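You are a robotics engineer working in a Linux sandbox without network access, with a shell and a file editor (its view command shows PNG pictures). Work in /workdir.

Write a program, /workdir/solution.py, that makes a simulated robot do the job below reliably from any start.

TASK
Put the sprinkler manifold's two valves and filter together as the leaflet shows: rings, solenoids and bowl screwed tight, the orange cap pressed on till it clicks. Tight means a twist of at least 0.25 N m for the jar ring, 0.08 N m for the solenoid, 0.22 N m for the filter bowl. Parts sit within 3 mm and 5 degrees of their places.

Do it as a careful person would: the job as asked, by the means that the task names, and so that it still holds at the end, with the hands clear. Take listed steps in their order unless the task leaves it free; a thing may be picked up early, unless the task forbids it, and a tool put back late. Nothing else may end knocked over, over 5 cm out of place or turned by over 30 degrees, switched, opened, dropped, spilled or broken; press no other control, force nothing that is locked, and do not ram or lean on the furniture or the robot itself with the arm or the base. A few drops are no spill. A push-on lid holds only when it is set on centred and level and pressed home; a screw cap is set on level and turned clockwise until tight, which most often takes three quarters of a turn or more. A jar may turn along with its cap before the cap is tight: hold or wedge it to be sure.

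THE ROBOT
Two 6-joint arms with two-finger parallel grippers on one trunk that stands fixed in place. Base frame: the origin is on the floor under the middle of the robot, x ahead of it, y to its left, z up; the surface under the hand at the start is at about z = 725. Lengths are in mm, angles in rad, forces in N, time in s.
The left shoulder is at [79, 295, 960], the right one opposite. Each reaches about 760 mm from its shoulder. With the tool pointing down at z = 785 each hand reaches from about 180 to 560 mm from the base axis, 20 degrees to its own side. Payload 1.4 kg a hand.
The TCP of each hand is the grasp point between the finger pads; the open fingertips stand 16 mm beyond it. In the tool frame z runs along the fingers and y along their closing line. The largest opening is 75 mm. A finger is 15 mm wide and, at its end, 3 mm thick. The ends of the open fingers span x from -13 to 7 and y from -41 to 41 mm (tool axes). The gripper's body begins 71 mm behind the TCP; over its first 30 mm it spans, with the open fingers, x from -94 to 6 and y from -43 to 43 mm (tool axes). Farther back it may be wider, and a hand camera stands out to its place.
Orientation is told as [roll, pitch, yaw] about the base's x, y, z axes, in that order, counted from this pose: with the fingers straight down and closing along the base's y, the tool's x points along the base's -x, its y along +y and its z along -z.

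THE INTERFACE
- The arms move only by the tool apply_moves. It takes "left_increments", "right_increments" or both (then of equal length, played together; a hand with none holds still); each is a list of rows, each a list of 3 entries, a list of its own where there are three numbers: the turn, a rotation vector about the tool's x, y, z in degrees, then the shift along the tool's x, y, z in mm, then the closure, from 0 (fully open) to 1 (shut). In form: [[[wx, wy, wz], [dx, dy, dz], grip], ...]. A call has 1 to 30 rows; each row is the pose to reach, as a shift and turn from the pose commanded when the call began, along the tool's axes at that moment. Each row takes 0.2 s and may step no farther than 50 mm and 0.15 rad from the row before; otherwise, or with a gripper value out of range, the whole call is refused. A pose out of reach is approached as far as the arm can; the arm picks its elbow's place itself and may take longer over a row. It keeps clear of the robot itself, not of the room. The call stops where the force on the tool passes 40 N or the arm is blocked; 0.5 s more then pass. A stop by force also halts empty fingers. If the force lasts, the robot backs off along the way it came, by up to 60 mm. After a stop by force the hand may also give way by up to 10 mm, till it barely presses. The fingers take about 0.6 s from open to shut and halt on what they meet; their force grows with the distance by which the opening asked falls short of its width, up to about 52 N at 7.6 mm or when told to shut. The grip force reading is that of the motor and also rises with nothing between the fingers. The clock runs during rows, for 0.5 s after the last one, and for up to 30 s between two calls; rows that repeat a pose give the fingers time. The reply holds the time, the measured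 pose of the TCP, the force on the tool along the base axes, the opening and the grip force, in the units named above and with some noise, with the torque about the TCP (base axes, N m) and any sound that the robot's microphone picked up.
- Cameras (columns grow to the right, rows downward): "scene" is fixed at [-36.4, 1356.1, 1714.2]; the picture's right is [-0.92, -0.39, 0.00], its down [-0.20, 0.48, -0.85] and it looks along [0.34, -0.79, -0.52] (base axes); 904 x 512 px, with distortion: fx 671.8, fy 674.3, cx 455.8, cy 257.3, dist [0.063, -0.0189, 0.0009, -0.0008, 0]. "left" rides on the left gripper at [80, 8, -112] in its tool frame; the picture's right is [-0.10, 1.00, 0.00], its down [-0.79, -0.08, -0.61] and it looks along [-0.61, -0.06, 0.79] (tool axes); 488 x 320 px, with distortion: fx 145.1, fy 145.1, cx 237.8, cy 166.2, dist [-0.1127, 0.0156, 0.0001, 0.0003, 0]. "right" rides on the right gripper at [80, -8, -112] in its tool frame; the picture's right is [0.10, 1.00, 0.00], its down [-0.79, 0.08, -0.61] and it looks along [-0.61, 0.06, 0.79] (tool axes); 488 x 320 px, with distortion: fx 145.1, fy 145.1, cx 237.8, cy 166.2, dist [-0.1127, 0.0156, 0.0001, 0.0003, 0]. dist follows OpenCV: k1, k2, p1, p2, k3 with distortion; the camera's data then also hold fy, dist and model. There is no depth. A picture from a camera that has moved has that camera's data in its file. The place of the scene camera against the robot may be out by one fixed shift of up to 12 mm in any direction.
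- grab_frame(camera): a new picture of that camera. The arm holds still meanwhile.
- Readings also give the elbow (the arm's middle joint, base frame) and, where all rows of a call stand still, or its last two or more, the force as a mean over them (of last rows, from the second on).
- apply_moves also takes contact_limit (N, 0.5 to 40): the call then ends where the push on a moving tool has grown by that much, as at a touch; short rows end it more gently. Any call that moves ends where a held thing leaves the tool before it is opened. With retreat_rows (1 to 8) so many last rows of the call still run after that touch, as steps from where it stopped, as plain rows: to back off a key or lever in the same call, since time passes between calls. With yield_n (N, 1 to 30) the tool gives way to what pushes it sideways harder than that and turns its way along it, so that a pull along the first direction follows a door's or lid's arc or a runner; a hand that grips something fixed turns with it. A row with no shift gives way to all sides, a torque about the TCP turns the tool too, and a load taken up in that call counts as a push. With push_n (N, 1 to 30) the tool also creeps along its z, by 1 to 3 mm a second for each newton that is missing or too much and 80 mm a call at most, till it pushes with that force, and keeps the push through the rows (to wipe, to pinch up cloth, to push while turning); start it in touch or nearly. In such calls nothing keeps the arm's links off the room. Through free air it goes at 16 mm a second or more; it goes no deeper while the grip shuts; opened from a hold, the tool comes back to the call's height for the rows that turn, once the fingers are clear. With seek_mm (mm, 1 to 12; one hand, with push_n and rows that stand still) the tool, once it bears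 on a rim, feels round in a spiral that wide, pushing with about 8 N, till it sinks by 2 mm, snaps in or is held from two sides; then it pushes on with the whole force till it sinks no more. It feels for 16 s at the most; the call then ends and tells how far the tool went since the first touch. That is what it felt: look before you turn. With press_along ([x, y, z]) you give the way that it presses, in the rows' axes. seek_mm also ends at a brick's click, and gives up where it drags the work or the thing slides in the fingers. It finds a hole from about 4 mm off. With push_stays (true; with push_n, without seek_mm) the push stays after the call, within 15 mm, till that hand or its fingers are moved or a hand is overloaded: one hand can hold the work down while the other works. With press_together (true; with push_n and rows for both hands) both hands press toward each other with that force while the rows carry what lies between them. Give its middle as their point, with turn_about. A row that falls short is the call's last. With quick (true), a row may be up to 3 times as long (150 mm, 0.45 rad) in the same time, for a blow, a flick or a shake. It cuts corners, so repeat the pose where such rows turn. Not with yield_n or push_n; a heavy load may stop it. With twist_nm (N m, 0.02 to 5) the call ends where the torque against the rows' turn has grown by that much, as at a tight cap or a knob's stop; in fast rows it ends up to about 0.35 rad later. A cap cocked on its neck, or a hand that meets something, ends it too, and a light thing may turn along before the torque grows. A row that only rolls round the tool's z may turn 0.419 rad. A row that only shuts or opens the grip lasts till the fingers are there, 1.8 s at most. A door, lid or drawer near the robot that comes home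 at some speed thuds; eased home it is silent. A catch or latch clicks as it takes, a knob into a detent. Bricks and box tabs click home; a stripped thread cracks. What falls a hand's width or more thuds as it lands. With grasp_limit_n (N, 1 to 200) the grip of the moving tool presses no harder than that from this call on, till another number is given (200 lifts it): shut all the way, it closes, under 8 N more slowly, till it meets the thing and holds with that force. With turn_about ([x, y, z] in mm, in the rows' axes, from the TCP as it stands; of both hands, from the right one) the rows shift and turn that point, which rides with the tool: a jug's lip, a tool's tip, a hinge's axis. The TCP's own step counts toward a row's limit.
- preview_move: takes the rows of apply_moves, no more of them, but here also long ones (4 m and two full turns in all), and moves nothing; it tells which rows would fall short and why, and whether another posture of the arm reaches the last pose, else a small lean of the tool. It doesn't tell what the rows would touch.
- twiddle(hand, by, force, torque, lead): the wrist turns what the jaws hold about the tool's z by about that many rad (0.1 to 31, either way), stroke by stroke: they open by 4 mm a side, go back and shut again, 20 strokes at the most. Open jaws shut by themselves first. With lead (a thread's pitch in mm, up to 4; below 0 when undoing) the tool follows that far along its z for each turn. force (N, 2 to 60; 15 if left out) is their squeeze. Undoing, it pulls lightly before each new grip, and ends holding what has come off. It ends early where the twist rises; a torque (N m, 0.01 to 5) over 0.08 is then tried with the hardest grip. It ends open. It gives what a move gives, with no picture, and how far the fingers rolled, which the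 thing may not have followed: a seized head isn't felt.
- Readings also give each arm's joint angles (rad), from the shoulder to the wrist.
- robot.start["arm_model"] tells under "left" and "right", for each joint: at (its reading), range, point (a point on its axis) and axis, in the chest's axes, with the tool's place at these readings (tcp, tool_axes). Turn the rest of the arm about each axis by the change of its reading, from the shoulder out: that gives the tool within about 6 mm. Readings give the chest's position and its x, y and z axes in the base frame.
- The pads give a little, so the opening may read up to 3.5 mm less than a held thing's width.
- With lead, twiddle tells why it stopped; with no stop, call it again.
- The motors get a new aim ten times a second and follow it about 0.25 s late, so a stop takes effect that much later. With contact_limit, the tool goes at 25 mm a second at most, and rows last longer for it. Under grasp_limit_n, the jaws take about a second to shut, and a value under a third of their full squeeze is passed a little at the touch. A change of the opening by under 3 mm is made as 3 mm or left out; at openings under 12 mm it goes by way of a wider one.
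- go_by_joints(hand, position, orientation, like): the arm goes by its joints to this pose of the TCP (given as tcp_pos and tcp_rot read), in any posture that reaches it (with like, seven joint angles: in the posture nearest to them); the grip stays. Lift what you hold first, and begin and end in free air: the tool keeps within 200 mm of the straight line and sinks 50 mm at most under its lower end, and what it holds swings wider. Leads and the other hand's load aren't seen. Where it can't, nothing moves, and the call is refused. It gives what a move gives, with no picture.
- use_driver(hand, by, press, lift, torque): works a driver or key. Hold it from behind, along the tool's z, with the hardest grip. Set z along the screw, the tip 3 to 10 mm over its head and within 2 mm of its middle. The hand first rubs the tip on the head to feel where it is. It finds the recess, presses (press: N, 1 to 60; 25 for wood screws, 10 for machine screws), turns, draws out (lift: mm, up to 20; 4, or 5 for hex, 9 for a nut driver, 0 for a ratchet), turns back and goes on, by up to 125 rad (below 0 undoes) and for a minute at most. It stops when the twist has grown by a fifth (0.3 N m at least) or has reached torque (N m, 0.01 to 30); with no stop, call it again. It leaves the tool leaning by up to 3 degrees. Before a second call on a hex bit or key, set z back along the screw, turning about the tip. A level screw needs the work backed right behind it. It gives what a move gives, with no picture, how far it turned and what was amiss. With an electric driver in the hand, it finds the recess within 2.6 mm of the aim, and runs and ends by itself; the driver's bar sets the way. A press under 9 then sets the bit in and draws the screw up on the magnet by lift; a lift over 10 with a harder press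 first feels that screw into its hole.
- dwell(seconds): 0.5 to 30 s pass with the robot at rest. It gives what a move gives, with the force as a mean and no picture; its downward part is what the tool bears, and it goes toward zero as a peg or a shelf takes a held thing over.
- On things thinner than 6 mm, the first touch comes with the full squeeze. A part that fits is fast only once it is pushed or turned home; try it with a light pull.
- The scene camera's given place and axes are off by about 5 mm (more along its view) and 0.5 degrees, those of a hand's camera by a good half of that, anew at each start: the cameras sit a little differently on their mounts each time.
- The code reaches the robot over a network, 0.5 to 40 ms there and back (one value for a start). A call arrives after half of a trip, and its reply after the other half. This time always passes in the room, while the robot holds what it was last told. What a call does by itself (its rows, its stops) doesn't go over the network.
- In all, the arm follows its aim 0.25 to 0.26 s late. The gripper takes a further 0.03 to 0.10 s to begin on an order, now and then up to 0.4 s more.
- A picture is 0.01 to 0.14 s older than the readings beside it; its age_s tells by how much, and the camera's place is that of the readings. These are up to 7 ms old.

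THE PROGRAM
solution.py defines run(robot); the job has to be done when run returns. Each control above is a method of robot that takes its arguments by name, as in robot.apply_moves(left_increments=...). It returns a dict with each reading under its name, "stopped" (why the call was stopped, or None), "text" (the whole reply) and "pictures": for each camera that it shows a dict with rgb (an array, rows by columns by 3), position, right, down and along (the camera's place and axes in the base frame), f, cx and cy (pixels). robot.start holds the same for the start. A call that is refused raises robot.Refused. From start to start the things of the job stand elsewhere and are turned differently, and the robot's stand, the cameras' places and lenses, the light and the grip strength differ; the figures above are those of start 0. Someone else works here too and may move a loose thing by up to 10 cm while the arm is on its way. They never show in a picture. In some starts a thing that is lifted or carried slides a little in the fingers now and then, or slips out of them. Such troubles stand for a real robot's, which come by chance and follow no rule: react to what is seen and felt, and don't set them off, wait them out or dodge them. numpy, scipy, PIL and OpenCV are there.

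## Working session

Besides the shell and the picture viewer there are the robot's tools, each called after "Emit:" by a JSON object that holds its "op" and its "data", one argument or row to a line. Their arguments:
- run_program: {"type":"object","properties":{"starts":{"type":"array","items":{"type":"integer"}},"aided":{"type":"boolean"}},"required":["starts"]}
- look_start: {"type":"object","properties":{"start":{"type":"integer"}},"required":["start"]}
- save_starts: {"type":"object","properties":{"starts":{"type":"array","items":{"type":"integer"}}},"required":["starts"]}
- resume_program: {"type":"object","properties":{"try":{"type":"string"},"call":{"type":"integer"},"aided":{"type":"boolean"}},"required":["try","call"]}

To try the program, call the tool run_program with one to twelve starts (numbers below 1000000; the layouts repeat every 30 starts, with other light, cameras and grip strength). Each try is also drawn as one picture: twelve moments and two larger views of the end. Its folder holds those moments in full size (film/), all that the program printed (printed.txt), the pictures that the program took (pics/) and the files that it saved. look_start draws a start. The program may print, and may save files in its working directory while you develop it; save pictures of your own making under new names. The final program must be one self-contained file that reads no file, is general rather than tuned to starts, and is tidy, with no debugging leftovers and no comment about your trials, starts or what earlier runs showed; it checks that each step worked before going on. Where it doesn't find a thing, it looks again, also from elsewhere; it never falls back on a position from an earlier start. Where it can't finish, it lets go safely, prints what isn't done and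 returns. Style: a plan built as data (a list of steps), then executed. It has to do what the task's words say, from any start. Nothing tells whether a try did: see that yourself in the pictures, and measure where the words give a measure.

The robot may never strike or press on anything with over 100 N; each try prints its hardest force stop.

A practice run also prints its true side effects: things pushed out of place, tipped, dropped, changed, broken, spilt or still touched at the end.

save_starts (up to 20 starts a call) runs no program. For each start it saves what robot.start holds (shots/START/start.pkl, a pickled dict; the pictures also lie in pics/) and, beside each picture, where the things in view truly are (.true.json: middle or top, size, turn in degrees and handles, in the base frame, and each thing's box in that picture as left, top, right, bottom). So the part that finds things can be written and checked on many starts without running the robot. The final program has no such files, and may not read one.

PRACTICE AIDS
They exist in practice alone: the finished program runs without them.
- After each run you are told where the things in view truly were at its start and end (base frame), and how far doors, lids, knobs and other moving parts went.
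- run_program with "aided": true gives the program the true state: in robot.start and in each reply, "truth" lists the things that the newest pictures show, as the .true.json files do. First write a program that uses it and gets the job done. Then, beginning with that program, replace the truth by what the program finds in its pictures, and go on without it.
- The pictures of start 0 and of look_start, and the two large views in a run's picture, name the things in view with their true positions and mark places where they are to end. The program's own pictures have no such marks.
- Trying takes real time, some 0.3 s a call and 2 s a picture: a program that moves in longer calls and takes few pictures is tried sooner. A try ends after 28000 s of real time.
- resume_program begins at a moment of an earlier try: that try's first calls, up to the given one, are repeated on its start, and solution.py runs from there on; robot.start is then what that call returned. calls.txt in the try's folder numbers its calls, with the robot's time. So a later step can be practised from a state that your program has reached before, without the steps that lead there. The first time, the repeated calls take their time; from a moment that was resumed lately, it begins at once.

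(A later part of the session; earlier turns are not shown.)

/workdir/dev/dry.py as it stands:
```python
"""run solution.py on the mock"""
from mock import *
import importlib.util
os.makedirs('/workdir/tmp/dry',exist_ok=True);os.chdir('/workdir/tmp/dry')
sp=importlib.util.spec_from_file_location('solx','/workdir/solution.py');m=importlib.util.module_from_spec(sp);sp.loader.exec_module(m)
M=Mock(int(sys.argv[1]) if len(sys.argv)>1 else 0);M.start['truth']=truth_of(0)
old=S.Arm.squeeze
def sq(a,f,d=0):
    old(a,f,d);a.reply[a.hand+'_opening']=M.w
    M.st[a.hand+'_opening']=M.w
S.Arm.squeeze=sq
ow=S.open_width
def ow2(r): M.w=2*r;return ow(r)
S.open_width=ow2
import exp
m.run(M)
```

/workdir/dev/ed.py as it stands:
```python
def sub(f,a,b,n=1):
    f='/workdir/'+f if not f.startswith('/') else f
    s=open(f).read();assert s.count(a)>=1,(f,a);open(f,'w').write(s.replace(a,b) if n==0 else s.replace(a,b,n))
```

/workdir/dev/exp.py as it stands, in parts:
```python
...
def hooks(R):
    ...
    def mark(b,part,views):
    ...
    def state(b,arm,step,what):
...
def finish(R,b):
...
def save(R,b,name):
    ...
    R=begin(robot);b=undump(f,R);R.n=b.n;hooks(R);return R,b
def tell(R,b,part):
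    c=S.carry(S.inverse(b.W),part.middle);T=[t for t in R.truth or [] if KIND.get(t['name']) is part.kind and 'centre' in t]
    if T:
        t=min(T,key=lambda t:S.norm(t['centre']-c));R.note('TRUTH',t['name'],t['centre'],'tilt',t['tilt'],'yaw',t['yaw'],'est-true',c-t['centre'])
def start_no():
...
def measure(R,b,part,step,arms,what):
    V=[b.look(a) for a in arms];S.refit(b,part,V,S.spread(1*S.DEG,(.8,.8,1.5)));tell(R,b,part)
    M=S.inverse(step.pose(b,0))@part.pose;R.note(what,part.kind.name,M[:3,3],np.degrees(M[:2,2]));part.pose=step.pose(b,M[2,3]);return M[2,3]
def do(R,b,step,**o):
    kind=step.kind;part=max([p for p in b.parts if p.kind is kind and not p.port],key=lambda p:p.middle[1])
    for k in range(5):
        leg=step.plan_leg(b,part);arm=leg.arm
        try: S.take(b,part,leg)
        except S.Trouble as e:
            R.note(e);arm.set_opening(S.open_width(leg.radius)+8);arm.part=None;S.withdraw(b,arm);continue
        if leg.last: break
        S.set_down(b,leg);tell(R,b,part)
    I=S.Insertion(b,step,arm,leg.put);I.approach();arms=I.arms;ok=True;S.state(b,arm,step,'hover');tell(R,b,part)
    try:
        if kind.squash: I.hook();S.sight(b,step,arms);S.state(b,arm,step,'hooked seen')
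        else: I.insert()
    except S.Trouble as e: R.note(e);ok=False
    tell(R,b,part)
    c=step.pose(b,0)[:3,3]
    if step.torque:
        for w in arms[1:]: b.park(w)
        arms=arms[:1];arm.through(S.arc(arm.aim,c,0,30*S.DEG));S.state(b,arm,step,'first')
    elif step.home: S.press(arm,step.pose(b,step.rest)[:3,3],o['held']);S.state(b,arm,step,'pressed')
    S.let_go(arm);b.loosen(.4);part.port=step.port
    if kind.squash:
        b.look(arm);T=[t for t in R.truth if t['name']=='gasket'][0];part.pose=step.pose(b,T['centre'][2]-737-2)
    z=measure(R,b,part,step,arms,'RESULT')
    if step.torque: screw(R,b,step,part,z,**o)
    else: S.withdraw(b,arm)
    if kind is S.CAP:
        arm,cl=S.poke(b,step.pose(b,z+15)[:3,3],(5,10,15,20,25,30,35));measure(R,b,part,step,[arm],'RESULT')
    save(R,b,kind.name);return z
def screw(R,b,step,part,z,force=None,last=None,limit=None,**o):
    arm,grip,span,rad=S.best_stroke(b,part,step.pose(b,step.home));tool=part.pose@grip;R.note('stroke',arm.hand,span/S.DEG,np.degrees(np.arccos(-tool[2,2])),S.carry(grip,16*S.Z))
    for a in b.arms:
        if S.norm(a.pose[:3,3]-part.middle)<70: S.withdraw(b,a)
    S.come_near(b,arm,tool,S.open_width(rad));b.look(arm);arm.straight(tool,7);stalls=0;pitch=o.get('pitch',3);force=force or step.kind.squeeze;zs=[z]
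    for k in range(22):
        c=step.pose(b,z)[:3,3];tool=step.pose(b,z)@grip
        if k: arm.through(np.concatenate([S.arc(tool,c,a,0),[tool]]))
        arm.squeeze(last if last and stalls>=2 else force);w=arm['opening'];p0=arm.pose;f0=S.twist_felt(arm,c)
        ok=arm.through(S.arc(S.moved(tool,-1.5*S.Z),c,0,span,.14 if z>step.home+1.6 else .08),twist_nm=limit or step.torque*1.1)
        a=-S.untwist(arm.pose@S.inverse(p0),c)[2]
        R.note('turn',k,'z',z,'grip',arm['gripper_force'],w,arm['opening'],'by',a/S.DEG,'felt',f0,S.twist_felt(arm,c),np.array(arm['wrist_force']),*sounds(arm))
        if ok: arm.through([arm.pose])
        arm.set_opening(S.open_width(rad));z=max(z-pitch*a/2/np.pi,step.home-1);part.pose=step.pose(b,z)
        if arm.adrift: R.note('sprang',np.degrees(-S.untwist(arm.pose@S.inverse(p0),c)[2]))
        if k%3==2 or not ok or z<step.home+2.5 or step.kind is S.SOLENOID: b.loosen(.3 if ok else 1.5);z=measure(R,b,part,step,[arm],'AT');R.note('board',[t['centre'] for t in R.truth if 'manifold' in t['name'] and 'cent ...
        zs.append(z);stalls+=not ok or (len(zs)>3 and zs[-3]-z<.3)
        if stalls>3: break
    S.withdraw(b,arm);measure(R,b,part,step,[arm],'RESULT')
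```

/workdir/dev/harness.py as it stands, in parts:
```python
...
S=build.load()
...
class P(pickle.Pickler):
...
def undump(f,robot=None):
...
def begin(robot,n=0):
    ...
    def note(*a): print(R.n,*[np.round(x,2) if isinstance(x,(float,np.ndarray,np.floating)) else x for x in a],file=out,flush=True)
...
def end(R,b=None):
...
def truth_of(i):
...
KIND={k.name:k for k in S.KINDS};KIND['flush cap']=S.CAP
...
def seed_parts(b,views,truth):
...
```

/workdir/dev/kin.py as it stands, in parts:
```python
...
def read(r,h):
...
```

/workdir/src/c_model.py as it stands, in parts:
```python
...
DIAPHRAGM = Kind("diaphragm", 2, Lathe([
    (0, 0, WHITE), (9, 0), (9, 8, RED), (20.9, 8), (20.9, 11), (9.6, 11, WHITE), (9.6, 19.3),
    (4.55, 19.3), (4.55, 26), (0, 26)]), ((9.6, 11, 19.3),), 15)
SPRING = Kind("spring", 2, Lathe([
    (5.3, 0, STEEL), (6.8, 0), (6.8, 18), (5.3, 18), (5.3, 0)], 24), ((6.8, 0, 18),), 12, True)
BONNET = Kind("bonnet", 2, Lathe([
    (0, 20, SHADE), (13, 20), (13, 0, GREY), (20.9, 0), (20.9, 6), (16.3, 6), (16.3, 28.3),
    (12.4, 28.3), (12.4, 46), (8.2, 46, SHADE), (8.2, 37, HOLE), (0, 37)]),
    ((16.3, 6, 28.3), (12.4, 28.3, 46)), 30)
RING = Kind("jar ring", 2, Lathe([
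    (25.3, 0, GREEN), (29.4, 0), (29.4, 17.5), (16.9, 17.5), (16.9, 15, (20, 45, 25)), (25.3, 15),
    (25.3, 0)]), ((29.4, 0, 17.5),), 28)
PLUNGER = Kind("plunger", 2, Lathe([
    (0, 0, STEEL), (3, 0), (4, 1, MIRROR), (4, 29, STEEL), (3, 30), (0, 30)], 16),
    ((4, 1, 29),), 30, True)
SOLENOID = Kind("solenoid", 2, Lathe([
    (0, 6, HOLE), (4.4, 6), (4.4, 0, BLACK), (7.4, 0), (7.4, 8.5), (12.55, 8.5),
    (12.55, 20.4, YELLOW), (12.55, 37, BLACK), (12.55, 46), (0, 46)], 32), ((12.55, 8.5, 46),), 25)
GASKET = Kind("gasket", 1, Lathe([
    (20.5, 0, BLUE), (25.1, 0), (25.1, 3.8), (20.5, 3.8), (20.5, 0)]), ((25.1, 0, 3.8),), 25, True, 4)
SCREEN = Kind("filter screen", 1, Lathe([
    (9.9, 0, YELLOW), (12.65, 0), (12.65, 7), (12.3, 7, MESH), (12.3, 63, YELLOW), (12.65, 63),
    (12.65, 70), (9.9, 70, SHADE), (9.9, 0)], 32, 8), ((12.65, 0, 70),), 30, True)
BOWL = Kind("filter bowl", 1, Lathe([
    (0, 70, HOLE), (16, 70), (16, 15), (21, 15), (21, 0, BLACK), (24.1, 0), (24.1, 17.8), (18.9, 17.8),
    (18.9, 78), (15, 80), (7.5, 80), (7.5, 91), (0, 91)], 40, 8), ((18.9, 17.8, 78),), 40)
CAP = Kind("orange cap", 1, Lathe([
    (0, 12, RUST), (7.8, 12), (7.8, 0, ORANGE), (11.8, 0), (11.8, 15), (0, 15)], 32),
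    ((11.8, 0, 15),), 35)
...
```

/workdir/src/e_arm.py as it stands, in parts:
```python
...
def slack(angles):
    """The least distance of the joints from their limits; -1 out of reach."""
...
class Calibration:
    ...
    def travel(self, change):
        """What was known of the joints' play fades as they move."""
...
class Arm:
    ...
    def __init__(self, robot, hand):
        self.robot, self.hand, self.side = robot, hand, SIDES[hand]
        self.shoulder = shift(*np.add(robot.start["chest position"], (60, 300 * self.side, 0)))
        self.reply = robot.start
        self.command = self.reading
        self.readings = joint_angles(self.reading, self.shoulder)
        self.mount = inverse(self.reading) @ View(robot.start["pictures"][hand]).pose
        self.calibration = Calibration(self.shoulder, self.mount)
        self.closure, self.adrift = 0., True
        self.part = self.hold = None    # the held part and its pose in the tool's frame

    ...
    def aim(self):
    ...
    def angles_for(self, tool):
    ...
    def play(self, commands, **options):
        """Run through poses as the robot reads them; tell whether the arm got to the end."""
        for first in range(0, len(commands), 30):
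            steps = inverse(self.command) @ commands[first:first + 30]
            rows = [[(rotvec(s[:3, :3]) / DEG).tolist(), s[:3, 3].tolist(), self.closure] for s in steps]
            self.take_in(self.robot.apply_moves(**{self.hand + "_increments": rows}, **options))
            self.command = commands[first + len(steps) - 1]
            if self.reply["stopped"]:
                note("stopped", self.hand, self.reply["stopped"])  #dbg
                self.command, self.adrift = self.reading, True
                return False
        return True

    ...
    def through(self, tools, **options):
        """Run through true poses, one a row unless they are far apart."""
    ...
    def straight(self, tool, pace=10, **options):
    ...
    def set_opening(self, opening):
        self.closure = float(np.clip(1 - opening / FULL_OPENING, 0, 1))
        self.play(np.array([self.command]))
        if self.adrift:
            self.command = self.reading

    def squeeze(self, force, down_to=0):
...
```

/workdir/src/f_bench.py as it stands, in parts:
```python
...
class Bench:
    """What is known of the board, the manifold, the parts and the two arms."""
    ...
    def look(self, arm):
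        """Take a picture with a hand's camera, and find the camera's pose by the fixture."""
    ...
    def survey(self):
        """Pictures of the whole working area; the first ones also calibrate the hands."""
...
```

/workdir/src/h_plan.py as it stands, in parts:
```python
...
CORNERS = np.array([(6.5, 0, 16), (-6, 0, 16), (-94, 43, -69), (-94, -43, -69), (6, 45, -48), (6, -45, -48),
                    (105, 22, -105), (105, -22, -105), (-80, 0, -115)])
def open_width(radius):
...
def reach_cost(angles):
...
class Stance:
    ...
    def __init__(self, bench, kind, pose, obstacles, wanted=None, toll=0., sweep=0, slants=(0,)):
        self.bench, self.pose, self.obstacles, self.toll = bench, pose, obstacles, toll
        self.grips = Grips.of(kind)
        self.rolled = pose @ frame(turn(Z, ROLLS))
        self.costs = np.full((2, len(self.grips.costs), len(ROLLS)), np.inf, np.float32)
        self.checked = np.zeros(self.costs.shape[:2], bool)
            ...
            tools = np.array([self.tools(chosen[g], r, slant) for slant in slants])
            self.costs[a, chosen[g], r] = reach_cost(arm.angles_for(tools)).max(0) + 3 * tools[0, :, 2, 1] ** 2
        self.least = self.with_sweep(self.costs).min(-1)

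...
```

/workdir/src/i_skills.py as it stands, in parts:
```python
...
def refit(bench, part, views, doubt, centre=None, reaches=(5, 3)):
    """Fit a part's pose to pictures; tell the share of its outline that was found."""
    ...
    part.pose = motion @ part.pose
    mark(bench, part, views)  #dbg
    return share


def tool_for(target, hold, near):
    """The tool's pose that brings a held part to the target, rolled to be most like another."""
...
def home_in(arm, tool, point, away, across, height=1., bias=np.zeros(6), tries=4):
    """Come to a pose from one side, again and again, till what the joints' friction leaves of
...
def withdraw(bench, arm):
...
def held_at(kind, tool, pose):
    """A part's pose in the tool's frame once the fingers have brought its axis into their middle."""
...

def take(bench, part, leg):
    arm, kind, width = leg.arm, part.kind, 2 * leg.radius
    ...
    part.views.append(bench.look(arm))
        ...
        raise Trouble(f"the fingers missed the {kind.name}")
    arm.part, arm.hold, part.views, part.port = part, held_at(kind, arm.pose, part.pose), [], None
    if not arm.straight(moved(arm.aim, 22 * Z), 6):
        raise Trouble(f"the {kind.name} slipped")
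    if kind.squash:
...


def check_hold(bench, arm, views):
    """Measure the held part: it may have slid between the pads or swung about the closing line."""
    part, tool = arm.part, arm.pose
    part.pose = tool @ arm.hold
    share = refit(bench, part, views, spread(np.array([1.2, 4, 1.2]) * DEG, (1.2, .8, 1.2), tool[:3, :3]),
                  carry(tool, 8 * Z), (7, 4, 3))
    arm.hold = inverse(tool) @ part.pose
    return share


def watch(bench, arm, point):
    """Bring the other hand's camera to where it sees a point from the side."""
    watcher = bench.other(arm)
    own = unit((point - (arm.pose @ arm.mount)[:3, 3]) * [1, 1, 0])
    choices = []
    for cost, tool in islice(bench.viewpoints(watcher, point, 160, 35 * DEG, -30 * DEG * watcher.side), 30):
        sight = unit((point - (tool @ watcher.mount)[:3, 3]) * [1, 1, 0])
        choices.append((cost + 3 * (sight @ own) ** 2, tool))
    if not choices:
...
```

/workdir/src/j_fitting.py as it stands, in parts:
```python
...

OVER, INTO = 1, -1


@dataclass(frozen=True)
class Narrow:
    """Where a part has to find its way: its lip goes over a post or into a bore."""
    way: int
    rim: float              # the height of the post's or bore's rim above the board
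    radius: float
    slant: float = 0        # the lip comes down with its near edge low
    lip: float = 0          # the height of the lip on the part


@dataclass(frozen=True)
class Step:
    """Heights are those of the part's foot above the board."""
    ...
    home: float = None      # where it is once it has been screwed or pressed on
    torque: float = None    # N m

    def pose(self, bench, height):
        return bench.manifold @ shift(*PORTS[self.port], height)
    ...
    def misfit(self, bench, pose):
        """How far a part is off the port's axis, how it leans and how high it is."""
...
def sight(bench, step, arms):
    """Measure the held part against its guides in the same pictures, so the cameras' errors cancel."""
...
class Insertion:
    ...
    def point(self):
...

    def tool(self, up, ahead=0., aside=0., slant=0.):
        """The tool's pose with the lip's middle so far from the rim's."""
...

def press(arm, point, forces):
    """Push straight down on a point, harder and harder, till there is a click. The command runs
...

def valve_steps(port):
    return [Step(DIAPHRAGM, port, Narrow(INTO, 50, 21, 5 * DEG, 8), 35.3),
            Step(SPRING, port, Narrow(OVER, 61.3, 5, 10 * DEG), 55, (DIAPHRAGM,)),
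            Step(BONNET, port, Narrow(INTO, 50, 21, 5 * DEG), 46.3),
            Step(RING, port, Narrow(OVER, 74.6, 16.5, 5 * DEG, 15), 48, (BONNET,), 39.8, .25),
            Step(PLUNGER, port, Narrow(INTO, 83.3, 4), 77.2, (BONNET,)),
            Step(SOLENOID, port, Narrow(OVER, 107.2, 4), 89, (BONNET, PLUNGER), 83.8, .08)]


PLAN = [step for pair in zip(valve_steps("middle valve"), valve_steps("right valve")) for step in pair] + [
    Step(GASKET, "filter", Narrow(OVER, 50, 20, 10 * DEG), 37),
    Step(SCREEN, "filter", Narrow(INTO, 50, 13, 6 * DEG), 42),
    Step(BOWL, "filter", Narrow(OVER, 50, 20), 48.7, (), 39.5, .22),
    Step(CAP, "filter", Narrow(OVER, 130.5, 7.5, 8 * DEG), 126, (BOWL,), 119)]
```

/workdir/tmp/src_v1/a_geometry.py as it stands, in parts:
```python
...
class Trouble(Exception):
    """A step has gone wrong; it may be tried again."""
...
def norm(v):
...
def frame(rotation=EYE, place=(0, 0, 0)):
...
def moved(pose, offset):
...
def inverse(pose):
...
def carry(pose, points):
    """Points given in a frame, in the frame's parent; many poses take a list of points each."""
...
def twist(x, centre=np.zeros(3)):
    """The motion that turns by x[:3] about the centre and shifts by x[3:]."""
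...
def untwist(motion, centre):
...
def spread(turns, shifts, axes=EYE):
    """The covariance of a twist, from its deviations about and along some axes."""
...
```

```bash
cd /workdir; python dev/tr.py 14_6 0 999 'look|miss|fingers|refit|guide|plan|wall|TRUTH|shut|stopped|board|entry|slid|hover|sink|seated' | sed 's/ lag.*Fz/ Fz/; s/grip [0-9.]* [0-9.]* [0-9.]* //; s/stopped in row/row/; s/(.*hand): //' | cut -c1-105 | awk '!/^[0-9]+ AT/ || NR%2' | tail -42
```

```text
168 turn 2 z 48.5 by 129.5 felt 0.0 0.1 [-9.8 -0.4 0.7]
174 turn 3 z 45.1 by 128.9 felt 0.0 0.2 [-11.1 1.1 1.8]
179 turn 4 z 44.0 by 129.5 felt -0.1 0.1 [-8. -2.1 0.6]
184 turn 5 z 42.9 by 129.1 felt 0.0 0.1 [-9.4 -0.9 -1.3]
190 turn 6 z 41.7 by 129.2 felt 0.0 0.1 [-10.5 0.2 0.6]
196 turn 7 z 40.6 by 129.2 felt 0.0 0.1 [-12.1 -0.2 0.9]
203 sprang 25.97
208 sprang 9.45
213 sprang 1.91
218 sprang 4.16
221 RESULT jar ring [0.5 0.2 39.0] [-0.6 -0.1]
243 wiggle 2.5 [3.3 4.2 80.5 -1.1 -1.0] Fz 0.9
244 wiggle 4 [3.4 3.2 76.9 -0.8 -0.4] Fz -3.0
251 RESULT plunger [2.6 2.8 76.6] [-0.4 -0.4]
277 first [1.4 -1.7 90.9 0.0 1.1] Fz 3.0
280 RESULT solenoid [1.5 -0.8 88.5] [-0.3 0.7]
280 stroke left 130.0 65.0 [6.4 5.4 18.2]
287 turn 0 z 88.5 by 129.5 felt 0.0 0.1 [-10.4 1. 2.3]
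290 AT solenoid [0.4 0.3 88.2] [-0.0 -0.1]
293 turn 1 z 88.2 by 129.3 felt -0.0 0.0 [-4.7 1.1 0.3]
296 AT solenoid [0.3 0.2 87.6] [0.2 -0.1]
299 turn 2 z 87.6 by 129.4 felt 0.0 0.1 [-10.2 -0.5 1.9]
302 AT solenoid [0.5 0.3 87.2] [-0.1 -0.0]
305 turn 3 z 87.2 by 129.1 felt -0.0 0.1 [-10.6 1.3 -0.9]
308 AT solenoid [0.4 0.3 86.7] [0.0 -0.0]
311 turn 4 z 86.7 by 129.2 felt 0.0 0.1 [-10.8 1.4 1.4]
314 AT solenoid [0.5 0.2 86.1] [-0.0 -0.0]
317 turn 5 z 86.1 by 129.4 felt -0.0 0.1 [-10.1 1.3 1.4]
320 AT solenoid [0.4 0.1 85.6] [0.1 -0.0]
323 turn 6 z 85.6 by 129.6 felt -0.0 0.0 [2.3 0.2 0.6]
326 AT solenoid [0.5 0.4 85.] [0.0 -0.1]
329 turn 7 z 85.0 by 129.3 felt 0.0 0.1 [-10.4 -0.6 -0.5]
332 AT solenoid [0.4 0.5 84.1] [0.1 0.1]
336 sprang 40.6
337 AT solenoid [-0.5 -0.0 83.2] [0.2 0.1]
341 sprang 4.41
342 AT solenoid [-0.1 -0.1 83.2] [0.1 0.1]
346 sprang 1.61
347 AT solenoid [-0.0 -0.2 83.4] [0.1 0.1]
351 sprang 1.03
352 AT solenoid [-0.1 -0.2 83.4] [0.1 0.1]
354 RESULT solenoid [0.1 -0.4 83.7] [-0.1 0.2]
```

```bash
cd /workdir/dev; cat > t26.py <<'EOF'
from harness import *
import re
def rel(run,name,port,lo=0,hi=9999,zmin=770):
    E=undump(f'/workdir/runs/{run}/end.pkl');last=None;out=[];ref=None
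    for r in E['log']:
        TT=[t for t in r.get('truth') or [] if 'centre' in t]
        B=[t['centre'] for t in TT if t['name']=='bonnet' and t['centre'][2]>800] if port is None else [port]
        if B: ref=B[0]
        T=[t for t in TT if t['name']==name and t['centre'][2]>zmin and ref and np.hypot(t['centre'][0]-ref[0],t['centre'][1]-ref[1])<30]
        if T and lo<=r['n']<=hi:
            t=T[0];s=f"{t['centre'][0]-ref[0]:.0f},{t['centre'][1]-ref[1]:.0f},{t['centre'][2]-737-KIND[name].length/2:.0f} t{t['tilt']}"
            if s!=last: out.append(f"{r['n']}:{s}");last=s
    print(run,'|'.join(out[:26]))
if __name__=='__main__':
    for n in (2,6,9,12,15,29): rel(f'014_start{n}','plunger',None)
    rel('014_start24','filter screen',(630,136));rel('014_start25','filter screen',(580,136));rel('014_start27','filter screen',(580,86))
EOF
python t26.py; grep -h -o "crack[^']*\|sound[^']*\|click[^']*" ../runs/014*/trace.txt | sort | uniq -c; grep -h "turn 1[01]" ../runs/014_start6/trace.txt | cut -c1-250 | tail -2
```

```text
014_start2 245:8,2,107 t2|246:8,1,107 t2|249:10,3,93 t2|252:14,4,92 t15|253:12,3,93 t18|254:12,3,93 t20|255:12,3,93 t21|256:17,5,91 t42|257:18,6,89 t50|258:18,5,89 t54|259:5,1,82 t57|260:5,2,83 t57|263:4,2,84 t56|264:-1,-3,88 t57|265:1,-2,87 t66|266:2,-2,85 t72|267:2,-2,85 t74|268:-7,-5,84 t76|272:-10,-7,85 t78|273:-9,-6,86 t76|274:-8,-6,87 t76|275:-6,-5,89 t75|276:-5,-4,83 t75|277:-4,-4,83 t75|280:-5,-5,85 t75|281:-5,-4,89 t75
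014_start6 231:1,5,107 t1|235:-1,0,91 t0|237:-1,0,90 t0|238:-1,-1,83 t2|239:2,1,90 t3|240:1,1,89 t3|241:1,1,87 t3|242:1,1,82 t1|243:3,2,82 t8|244:2,1,77 t10|248:2,2,78 t10|249:0,0,77 t2|250:0,0,77 t1|252:0,0,77 t0|272:0,1,77 t1|273:0,0,77 t1|276:0,0,77 t0|277:0,0,77 t2|279:-1,0,77 t0|287:0,0,77 t0|292:-1,0,77 t0|298:0,0,77 t0|304:-1,0,77 t0|305:0,0,77 t0|335:-1,-1,77 t0|339:0,0,77 t0
014_start9 230:-1,0,104 t1|234:0,0,88 t1|237:0,0,85 t2|238:0,-1,77 t2|239:0,0,77 t2|243:0,0,77 t0|266:0,0,77 t2|267:0,0,77 t1|270:0,1,77 t1|271:0,1,77 t2|273:-1,0,77 t0|280:0,0,77 t0|281:0,-1,77 t0|282:0,0,77 t0|305:-1,0,77 t0|317:0,0,77 t0|340:-1,0,77 t0|344:0,0,77 t0
014_start12 231:-3,4,106 t1|232:-2,4,106 t1|235:-1,0,92 t2|238:-3,0,83 t1|239:-1,1,88 t1|240:-2,1,87 t1|241:0,2,89 t1|242:1,1,81 t1|243:2,1,77 t8|248:0,0,77 t1|250:0,0,77 t0|271:2,1,77 t7|272:3,1,77 t14|273:-1,1,77 t8|274:0,0,77 t3|277:0,0,77 t2|278:0,0,77 t0|280:1,0,77 t0|301:0,0,77 t0|319:0,-1,77 t0|325:0,0,77 t0|331:1,0,77 t0|332:0,0,77 t0|338:1,0,77 t0|343:0,0,78 t1|344:0,0,77 t0
014_start15 223:2,3,109 t1|224:2,3,108 t1|227:-1,-1,86 t1|230:-1,-1,84 t1|231:0,1,84 t1|232:0,0,77 t1|236:0,0,79 t0|237:0,0,84 t2|240:-1,-1,83 t6|241:-2,-1,84 t7|243:-1,-1,82 t11|244:3,1,78 t14|246:2,0,80 t14|247:1,-1,82 t15|250:-1,-1,83 t15|251:-1,-1,86 t15|252:-1,-1,84 t14|253:-1,-1,86 t14|254:-1,-1,82 t15|255:0,-1,82 t15|256:2,0,81 t16|257:0,-1,82 t17|258:0,-1,84 t17|261:0,-1,86 t18|262:0,0,87 t18|263:0,0,84 t18
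014_start29 221:0,0,109 t0|222:0,0,107 t0|225:1,1,93 t0|228:1,0,86 t4|229:0,0,88 t4|230:-2,-1,87 t5|231:0,-1,85 t4|232:1,0,82 t4|233:1,0,81 t4|234:1,1,77 t6|239:0,1,77 t1|240:0,0,77 t0|241:0,1,77 t1|242:0,0,77 t0|261:0,1,77 t1|265:1,0,77 t1|267:0,0,77 t0|281:-1,0,77 t0|282:0,1,77 t0|287:0,0,77 t0|295:-1,0,77 t0|296:0,0,77 t0|306:-1,0,77 t0|312:0,0,77 t0|334:-1,0,77 t0|338:0,0,77 t0
014_start24 78:-3,4,60 t6|82:0,3,56 t5|85:-1,1,55 t5|86:-2,1,53 t5|87:-1,1,53 t5|88:-2,1,53 t5|89:-4,1,48 t6|90:-1,-1,49 t0|91:1,-1,49 t0|92:2,-2,47 t4|93:2,-2,45 t4|94:-1,-1,47 t3|95:-4,0,48 t3|98:-4,1,49 t4|99:-3,-1,55 t6|100:-3,-1,56 t5|101:-3,0,56 t5|102:-5,1,49 t6|103:-2,0,48 t1|104:-1,0,48 t1|105:0,-1,45 t1|107:1,-1,43 t1|115:2,3,43 t7
014_start25 104:0,6,68 t7|108:-3,7,57 t5|111:-4,8,54 t5|112:-4,10,55 t5|113:-5,8,49 t6|114:-4,10,49 t1|115:-3,10,49 t1|116:-1,12,50 t4|117:0,12,47 t6|118:0,12,46 t6|119:0,12,45 t6|122:-2,10,45 t6|123:-4,8,45 t4|127:-4,8,45 t5|128:-5,8,46 t5|129:-4,9,46 t4|131:2,14,60 t2|132:4,16,56 t2|133:5,14,51 t2|134:6,15,51 t2|135:5,14,57 t2|136:4,14,60 t2|139:0,11,56 t2|140:1,11,62 t1|141:0,10,61 t1|142:-1,9,58 t1
014_start27 86:-1,-4,64 t6|90:0,2,56 t2|93:1,2,55 t2|94:-1,1,52 t1|95:0,2,53 t1|96:-1,2,51 t1|97:0,1,49 t2|98:2,3,49 t4|99:3,3,49 t5|100:3,3,47 t5|101:3,3,46 t5|102:1,2,47 t6|103:-1,0,46 t2|106:-2,0,46 t2|107:-2,-1,49 t2|108:-2,-1,48 t2|109:-2,-1,50 t2|110:-3,-1,47 t3|111:0,1,48 t4|112:0,1,47 t4|113:1,2,47 t3|114:2,3,47 t3|115:0,2,48 t4|116:0,1,49 t4|120:0,-1,58 t4|121:0,0,54 t4
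345 turn 10 z 83.25 grip 53.9 24.8 24.8 by 1.61 felt -0.04 -0.14 [-7.1  7.9 -2. ] stopped in row 2 (left hand): the torque grew by the amount asked; the commanded pose is now the measured one
350 turn 11 z 83.43 grip 53.7 25.2 25.2 by 1.07 felt 0.01 -0.23 [-7.3  9.3 -1.7] stopped in row 2 (left hand): the torque grew by the amount asked; the commanded pose is now the measured one
```

```bash
cd /workdir/runs; python -c "
import cv2,numpy as np
a=cv2.imread('014_start27/marks0.jpg')[600:800];b=np.vstack([cv2.imread('014_start15/marks%d.jpg'%k) for k in range(2)]);print(b.shape)
cv2.imwrite('/workdir/tmp/g27.png',np.vstack([a,b[1600:2000]]))"; grep "refit\|guide" 014_start27/trace.txt | awk '$1>85 && $1<93' | cut -c1-100
```

```text
(2000, 1600, 3)
89 guide [-0.07 -0.08 -0.13] 0.27
89 guide [-0.76  0.43 -1.48] 0.33
89 refit filter screen 2 [ 2.99 -2.67  0.08 -0.6  -0.58  0.46] 0.33
92 guide [-0.01 -0.31 -0.31] 0.31
92 guide [-0.65  0.88 -2.03] 0.32
92 refit filter screen 2 [ 1.07 -0.52  0.06 -0.56 -0.49  0.34] 0.32
```

View /workdir/tmp/g27.png

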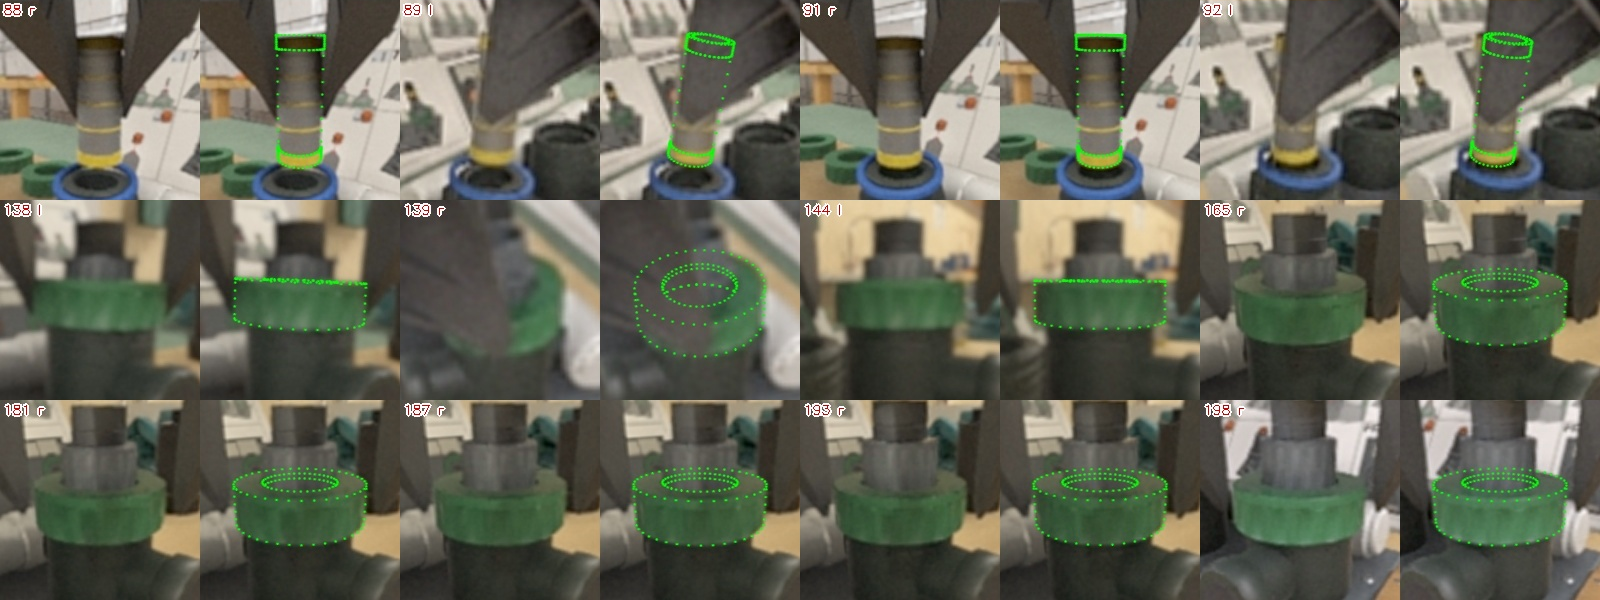

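```bash
cd /workdir/dev; python - <<'EOF'
from ed import sub
f='src/i_skills.py'
sub(f,'''    arm.part, arm.hold, part.views, part.port = part, held_at(kind, arm.pose, part.pose), [], None
    if not arm.straight(moved(arm.aim, 22 * Z), 6):
''','''    arm.part, part.views, part.port = part, [], None
    arm.hold = arm.taken = held_at(kind, arm.pose, part.pose)
    if kind.squash:
        work_loose(arm, part.middle)
    if not arm.straight(moved(arm.aim, 22 * Z), 6):
''')
sub(f,'''def take(bench''','''LOOSE = [20, 3]  #dbg


def work_loose(arm, centre):
    """Twist to and fro while lifting, so that a soft ring slides on its stand and not in the fingers."""
    swing, rise = LOOSE  #dbg
    legs = np.arange(1, 9 / rise * 8 + 1) / 8
    turns = swing * DEG * 2 / np.pi * np.arcsin(np.sin(np.pi * legs))
    tools = twist(np.outer(turns, np.eye(6)[2]) + np.outer(rise * legs, np.eye(6)[5]), centre) @ arm.aim
    arm.through(tools[slack(arm.angles_for(tools)) > 0])


def take(bench''')
sub(f,'''def check_hold(bench, arm, views):
    """Measure the held part: it may have slid between the pads or swung about the closing line."""
    part, tool = arm.part, arm.pose
    part.pose = tool @ arm.hold
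    share = refit(bench, part, views, spread(np.array([1.2, 4, 1.2]) * DEG, (1.2, .8, 1.2), tool[:3, :3]),
                  carry(tool, 8 * Z), (7, 4, 3))
    arm.hold = inverse(tool) @ part.pose
    return share
''','''def check_hold(bench, arm, views):
    """Measure the held part. It is taken to sit as it was gripped, unless the pictures are
    clearly better met if it has slid between the pads or swung about the closing line."""
    part, tool = arm.part, arm.pose
    pad, fits = carry(tool, 8 * Z), []
    for swing, doubt, reaches in [(0, (.5, .5), (4, 3))] + [(s, (3, 2), (8, 4, 3)) for s in (0, -14, 14)]:
        part.pose = twist(np.r_[swing * DEG * tool[:3, 1], 0, 0, 0], pad) @ tool @ arm.taken
        doubt = spread(np.array([.5, doubt[0], .5]) * DEG, (doubt[1], .6, doubt[1]), tool[:3, :3])
        fits.append((refit(bench, part, views, doubt, pad, reaches), inverse(tool) @ part.pose))
    share, arm.hold = fits[0]
    if max(fit[0] for fit in fits) > 1.15 * share + .02:
        share, arm.hold = max(fits, key=lambda fit: fit[0])
        arm.taken = arm.hold
    note("hold", np.array([f[0] for f in fits]), arm.taken is arm.hold)  #dbg
    part.pose = tool @ arm.hold
    mark(bench, part, views)  #dbg
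    return share
''')
sub(f,"    mark(bench, part, views)  #dbg\n    return share\n\n\ndef tool_for","    return share\n\n\ndef tool_for")
sub('src/e_arm.py',"self.part = self.hold = None    # the held part and its pose in the tool's frame","self.part = None\n        self.hold = self.taken = None   # the held part's pose in the tool's frame, as seen and as gripped")
sub('src/e_arm.py','''        self.play(np.array([self.command]))
        if self.adrift:
            self.command = self.reading
''','''        self.play(np.array([self.command]))
''')
sub('src/e_arm.py',"self.command, self.adrift = self.reading, True","self.command = self.reading")
sub('src/h_plan.py','''            self.costs[a, chosen[g], r] = reach_cost(arm.angles_for(tools)).max(0) + 3 * tools[0, :, 2, 1] ** 2
''','''            needed, *wished = reach_cost(arm.angles_for(tools))
            self.costs[a, chosen[g], r] = needed + np.minimum(sum(wished), 1.5) + 3 * tools[0, :, 2, 1] ** 2
''')
f='src/j_fitting.py'
s=open('/workdir/'+f).read()
a=s.index('OVER, INTO = 1, -1');b=s.index('@dataclass(frozen=True)\nclass Step')
s=s[:a]+'''@dataclass(frozen=True)
class Narrow:
    """Where a part has to find its way: its lip goes over a post or into a bore."""
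    rim: float              # the height of the post's or bore's rim above the board
    radius: float
    slant: float = 0        # the lip comes down with its near edge low over a post, its far edge into a bore
    lip: float = 0          # the height of the lip on the part


'''+s[b:]
a=s.index('    def tool(self, up');b=s.index('def press(arm')
s=s[:a]+'''    def tool(self, up, ahead=0., aside=0., slant=0., roll=0.):
        """The tool's pose with the lip's middle so far from the rim's."""
        level = self.step.pose(self.bench, self.narrow.rim - self.narrow.lip)
        lean = twist(np.r_[roll * self.forward - slant * self.across, np.zeros(3)], self.point + up * Z)
        tool = lean @ moved(tool_for(level, self.arm.hold, self.near), up * Z)
        return moved(tool, ahead * self.forward + aside * self.across)

    def play(self, *stations):
        """Run through stations (the arguments of tool), in small steps from each to the next."""
        stations = np.array([np.r_[station, np.zeros(5)][:5] for station in stations])
        rows = [row for a, b in zip(stations, stations[1:])
                for row in np.linspace(a, b, int(norm((a - b) * [1, 1, 1, 50, 50]) / 2) + 2)[1:]]
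        if not self.arm.through([twist(self.bias, self.point) @ self.tool(*row) for row in rows]):
            raise Trouble("the hand was stopped")

    @property
    def depth(self):
        """How far the lip is below the rim."""
        lip = carry(self.arm.pose @ self.arm.hold, self.narrow.lip * Z)
        return self.point[2] - lip[2]

    def reachable(self, slant):
        """As much of a slant as the arm can reach."""
        slants = slant * np.linspace(1, 0, 5)
        angles = self.arm.angles_for(np.array([self.tool(-2, 3, 0, s) for s in slants]))
        return slants[np.minimum(slack(angles), .04).argmax()]

    def approach(self):
        """Bring the part over whatever stands on the port, and the other hand's camera beside it."""
        bench, step = self.bench, self.step
        top = max([self.narrow.rim] + [step.misfit(bench, p.pose)[2] + p.kind.length
                                       for p in bench.parts if p.port == step.port])
        up, slant = top + 11 + self.narrow.lip - self.narrow.rim, max(self.narrow.slant, 0)
        bench.travel(self.arm, self.tool(up, slant=slant))
        self.arms += watch(bench, self.arm, step.pose(bench, top)[:3, 3])
        sight(bench, step, self.arms)
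        self.bias = home_in(self.arm, self.tool(up - 4, slant=slant), self.point, 5 * Z, 1.2, 2, tries=3)

    def hover(self, ahead, aside, slant):
        up = 4 + self.narrow.radius * abs(slant)
        self.bias = home_in(self.arm, self.tool(up + 1, ahead, aside, slant), self.point, 5 * Z, 9, 9, self.bias, 1)
        sight(self.bench, self.step, self.arms)
        self.bias = home_in(self.arm, self.tool(up, ahead, aside, slant), self.point, 5 * Z, .5, 1.2, self.bias)
        state(self.bench, self.arm, self.step, "entry")  #dbg
        return up, ahead, aside, slant

    def enter(self, start):
        """Get the lip past the rim; where it catches, circle a little."""
        _, ahead, aside, slant = start
        self.play(start, *[(-1.2, ahead, aside, slant), (-1.7, 2, aside, slant), (-3.2, 1)] * bool(slant), (-4.5,))
        state(self.bench, self.arm, self.step, "enter")  #dbg
        if self.depth < 2.2:
            self.play((-4.5,), *[(-3.5, 3 * np.cos(a) - 1.5, 3 * np.sin(a)) for a in np.arange(8) * 72 * DEG], (-4.5,))
            state(self.bench, self.arm, self.step, "circled")  #dbg
        return self.depth > min(2, -self.seat - 1)

    def sink(self):
        """Go down to the seat; where the part jams, rock it."""
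        low = self.seat - 2
        if low < -4.5:
            self.play((-4.5,), (low,))
            state(self.bench, self.arm, self.step, "sink")  #dbg
        for rock in np.array([2.5, 5]) * DEG:
            if self.depth < -self.seat - 1.5:
                self.play((low,), *[(low - 1, 2 * np.cos(a), 2 * np.sin(a), self.reachable(-rock * np.cos(a)), -rock * np.sin(a))
                                    for a in np.arange(7) * 72 * DEG], (low - 1,))
                state(self.bench, self.arm, self.step, "rocked")  #dbg
        return self.depth > -self.seat - 2

    def attempt(self, number):
        slant = self.reachable(self.narrow.slant * (number % 3 < 2))
        short = np.clip(self.narrow.radius / 4, 1.2, 3) if slant else .4
        aside = (0, 0, 0, 1, -1, .7, -.7)[number]
        if self.enter(self.hover(-short, aside, slant)) and self.sink():
            sight(self.bench, self.step, self.arms)
            state(self.bench, self.arm, self.step, "seated")  #dbg
            if self.depth > -self.seat - 3.2:
                return True
        self.arm.straight(moved(self.arm.aim, (max(self.depth, 0) + 10) * Z), 5)
        return False

    def insert(self):
        if not any(self.attempt(number) for number in range(7)):
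            raise Trouble(f"the {self.step.kind.name} does not go in")

    def hook(self):
        """A soft ring is oval in the grip. Its near end is hooked over the post, so that it is
        centred when it is let go and springs round."""
        slant = self.narrow.slant
        self.play(self.hover(-1, 0, slant), (-1.2, -1, 0, slant), (-1.2, 2, 0, slant))
        state(self.bench, self.arm, self.step, "hooked")  #dbg


def tamp(bench, arm, point, opening, depth):
    """Push down on a ring at two places, either side of a point, with the fingers' lower corners."""
    rotation = frame(arm.aim[:3, :3])
    corner = min(carry(rotation, CORNERS[:2]), key=lambda place: place[2])
    tool = moved(rotation, point - corner)
    arm.straight(moved(arm.aim, Z * max(tool[2, 3] + 3 - arm.aim[2, 3], 0)), 6)
    arm.set_opening(opening)
    bias = home_in(arm, tool, point, 5 * Z, .8, 1.2)
    arm.straight(twist(bias, point) @ moved(tool, -depth * Z), 2.5)
    note("tamp", opening, untwist(arm.pose @ inverse(tool), point)[3:])  #dbg
    arm.straight(moved(tool, 3 * Z), 6)


'''+s[b:]
s=s[:s.index('def valve_steps')]
s+='''def valve_steps(port):
    return [Step(DIAPHRAGM, port, Narrow(50, 21, -4 * DEG, 8), 35.3),
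            Step(SPRING, port, Narrow(61.3, 5, 10 * DEG), 55, (DIAPHRAGM,)),
            Step(BONNET, port, Narrow(50, 21, -4 * DEG), 46.3),
            Step(RING, port, Narrow(74.6, 16.5, 5 * DEG, 15), 48, (BONNET,), 39.5, .25, 3),
            Step(PLUNGER, port, Narrow(83.3, 4), 77.2, (BONNET,)),
            Step(SOLENOID, port, Narrow(107.2, 4), 88.3, (BONNET, PLUNGER), 83.5, .08, 1.5)]


PLAN = [step for pair in zip(valve_steps("middle valve"), valve_steps("right valve")) for step in pair] + [
    Step(GASKET, "filter", Narrow(50, 20, 5 * DEG), 37),
    Step(SCREEN, "filter", Narrow(50, 13, -5 * DEG), 42),
    Step(BOWL, "filter", Narrow(50, 20, 2.5 * DEG), 48.7, (), 39.5, .22, 3),
    Step(CAP, "filter", Narrow(130.5, 7.5, 8 * DEG), 126, (BOWL,), 119)]
'''
s=s.replace("    torque: float = None    # N m\n","    torque: float = None    # N m\n    pitch: float = None\n")
open('/workdir/'+f,'w').write(s)
sub('src/c_model.py',"((4, 1, 29),), 30, True)","((4, 1, 29),), 45, True)")
f='dev/exp.py'
sub(f,"pitch=o.get('pitch',3)","pitch=step.pitch")
sub(f,'''    if kind.squash:
        b.look(arm);T=[t for t in R.truth if t['name']=='gasket'][0];part.pose=step.pose(b,T['centre'][2]-737-2)
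''','''    if kind.squash:
        tell(R,b,part);S.tamp(b,arm,I.point+17*I.forward+10*S.Z,30,11.5);tell(R,b,part);S.tamp(b,arm,I.point+8*S.Z,45,19)
        T=[t for t in R.truth if t['name']=='gasket'][0];part.pose=step.pose(b,T['centre'][2]-737-2)
''')
sub(f,"        if leg.last: break\n","        tell(R,b,part)\n        if leg.last: break\n")
sub(f,'''            R.note(e);arm.set_opening(S.open_width(leg.radius)+8);arm.part=None;S.withdraw(b,arm);continue
''','''            R.note(e);tell(R,b,part);arm.set_opening(S.open_width(leg.radius)+8);arm.part=None;S.withdraw(b,arm)
            if k==3: raise
            continue
''')
sub(f,"S.refit(b,part,V,S.spread(1*S.DEG,(.8,.8,1.5)));tell","S.refit(b,part,V,S.spread(1*S.DEG,(.8,.8,1.5)));S.mark(b,part,V);tell")
sub(f,"        if arm.adrift: R.note('sprang',np.degrees(-S.untwist(arm.pose@S.inverse(p0),c)[2]))\n","")
sub(f,"if stalls>3: break","if stalls>2: break")
EOF
cat > ../solution.py <<'EOF'
import sys
sys.path.insert(0,'/workdir/dev')
from exp import *
def run(robot):
    R=begin(robot);hooks(R);b=None;n=start_no()
    V={0:(20,3,25,4),1:(20,3,25,4),2:(20,1.5,25,4),3:(20,1.5,25,4),4:(20,3,6,4),6:(20,3,6,4),9:(20,1.5,6,4),10:(20,1.5,6,4),15:(10,1.5,12,3),24:(10,1.5,12,3),27:(30,3,12,3),29:(30,3,12,3)}[n]
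    S.LOOSE[:]=V[:2];S.GASKET.squeeze,S.GASKET.squash=V[2:];held=(5,) if n%2 else (5,10,15,20,25,30)
    try:
        b=S.Bench(R);V=b.survey();seed_parts(b,V,truth_of(n));save(R,b,'survey');del V
        for step in S.PLAN[12:]:
            try:
                z=do(R,b,step,held=held)
                if step.kind is S.SCREEN and z>45 or step.kind is S.GASKET and z>40: break
            except S.Trouble as e:
                R.note(e)
                if step.kind is not S.GASKET: break
    except Exception: R.note(traceback.format_exc())
    finally: finish(R,b)
EOF
timeout 280 python dry.py; grep -v 'look\|miss\|guide\|refit\|TRUTH' ../tmp/dry/trace.txt | (head -12; tail -4) | cut -c1-130
```

```text
17 fingers left [-0.13  0.55 -0.03  1.02  0.03  6.32] 0.52
32 fingers right [0.11 0.48 0.07 1.05 0.05 5.74] 0.52
32 plan gasket 2.11 [('left', 50, -1.3, [-0.0, 0.0, 1.0, 612.0, 142.0, 787.0])]
38 shut 50.2 50.2 0.0
44 hold [0.01 0.02 0.02 0.  ] False
45 hover [-0.    0.   57.01 -4.69  1.71] lag [ 0.  0. -0.] Fz -0.7
48 hold [0.02 0.03 0.02 0.12] True
49 entry [-0.92  0.31 55.79 -4.7   1.72] lag [ 0.  0. -0.] Fz -0.7
50 hooked [ 1.88 -0.69 48.77 -4.69  1.71] lag [ 0.  0. -0.] Fz -0.7
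52 hold [0.05 0.11 0.01 0.08] True
52 hooked seen [ 1.53 -0.48 51.31 -3.91  1.38] lag [ 0.  0. -0.] Fz -0.7
58 tamp 30 [ -0.    -0.   -11.51]
```

```bash
cd /workdir; tail -3 tmp/dry/trace.txt | cut -c1-150; grep -c Traceback tmp/dry/trace.txt
```

```text
244 TRUTH flush cap [464.0, -208.0, 744.0] tilt 0 yaw 41.0 est-true [165.92 344.28 124.28]
244 RESULT orange cap [  0.    -0.   123.78] [-0.  0.]
244 wall 37 robot 11 cpu 37
0
```

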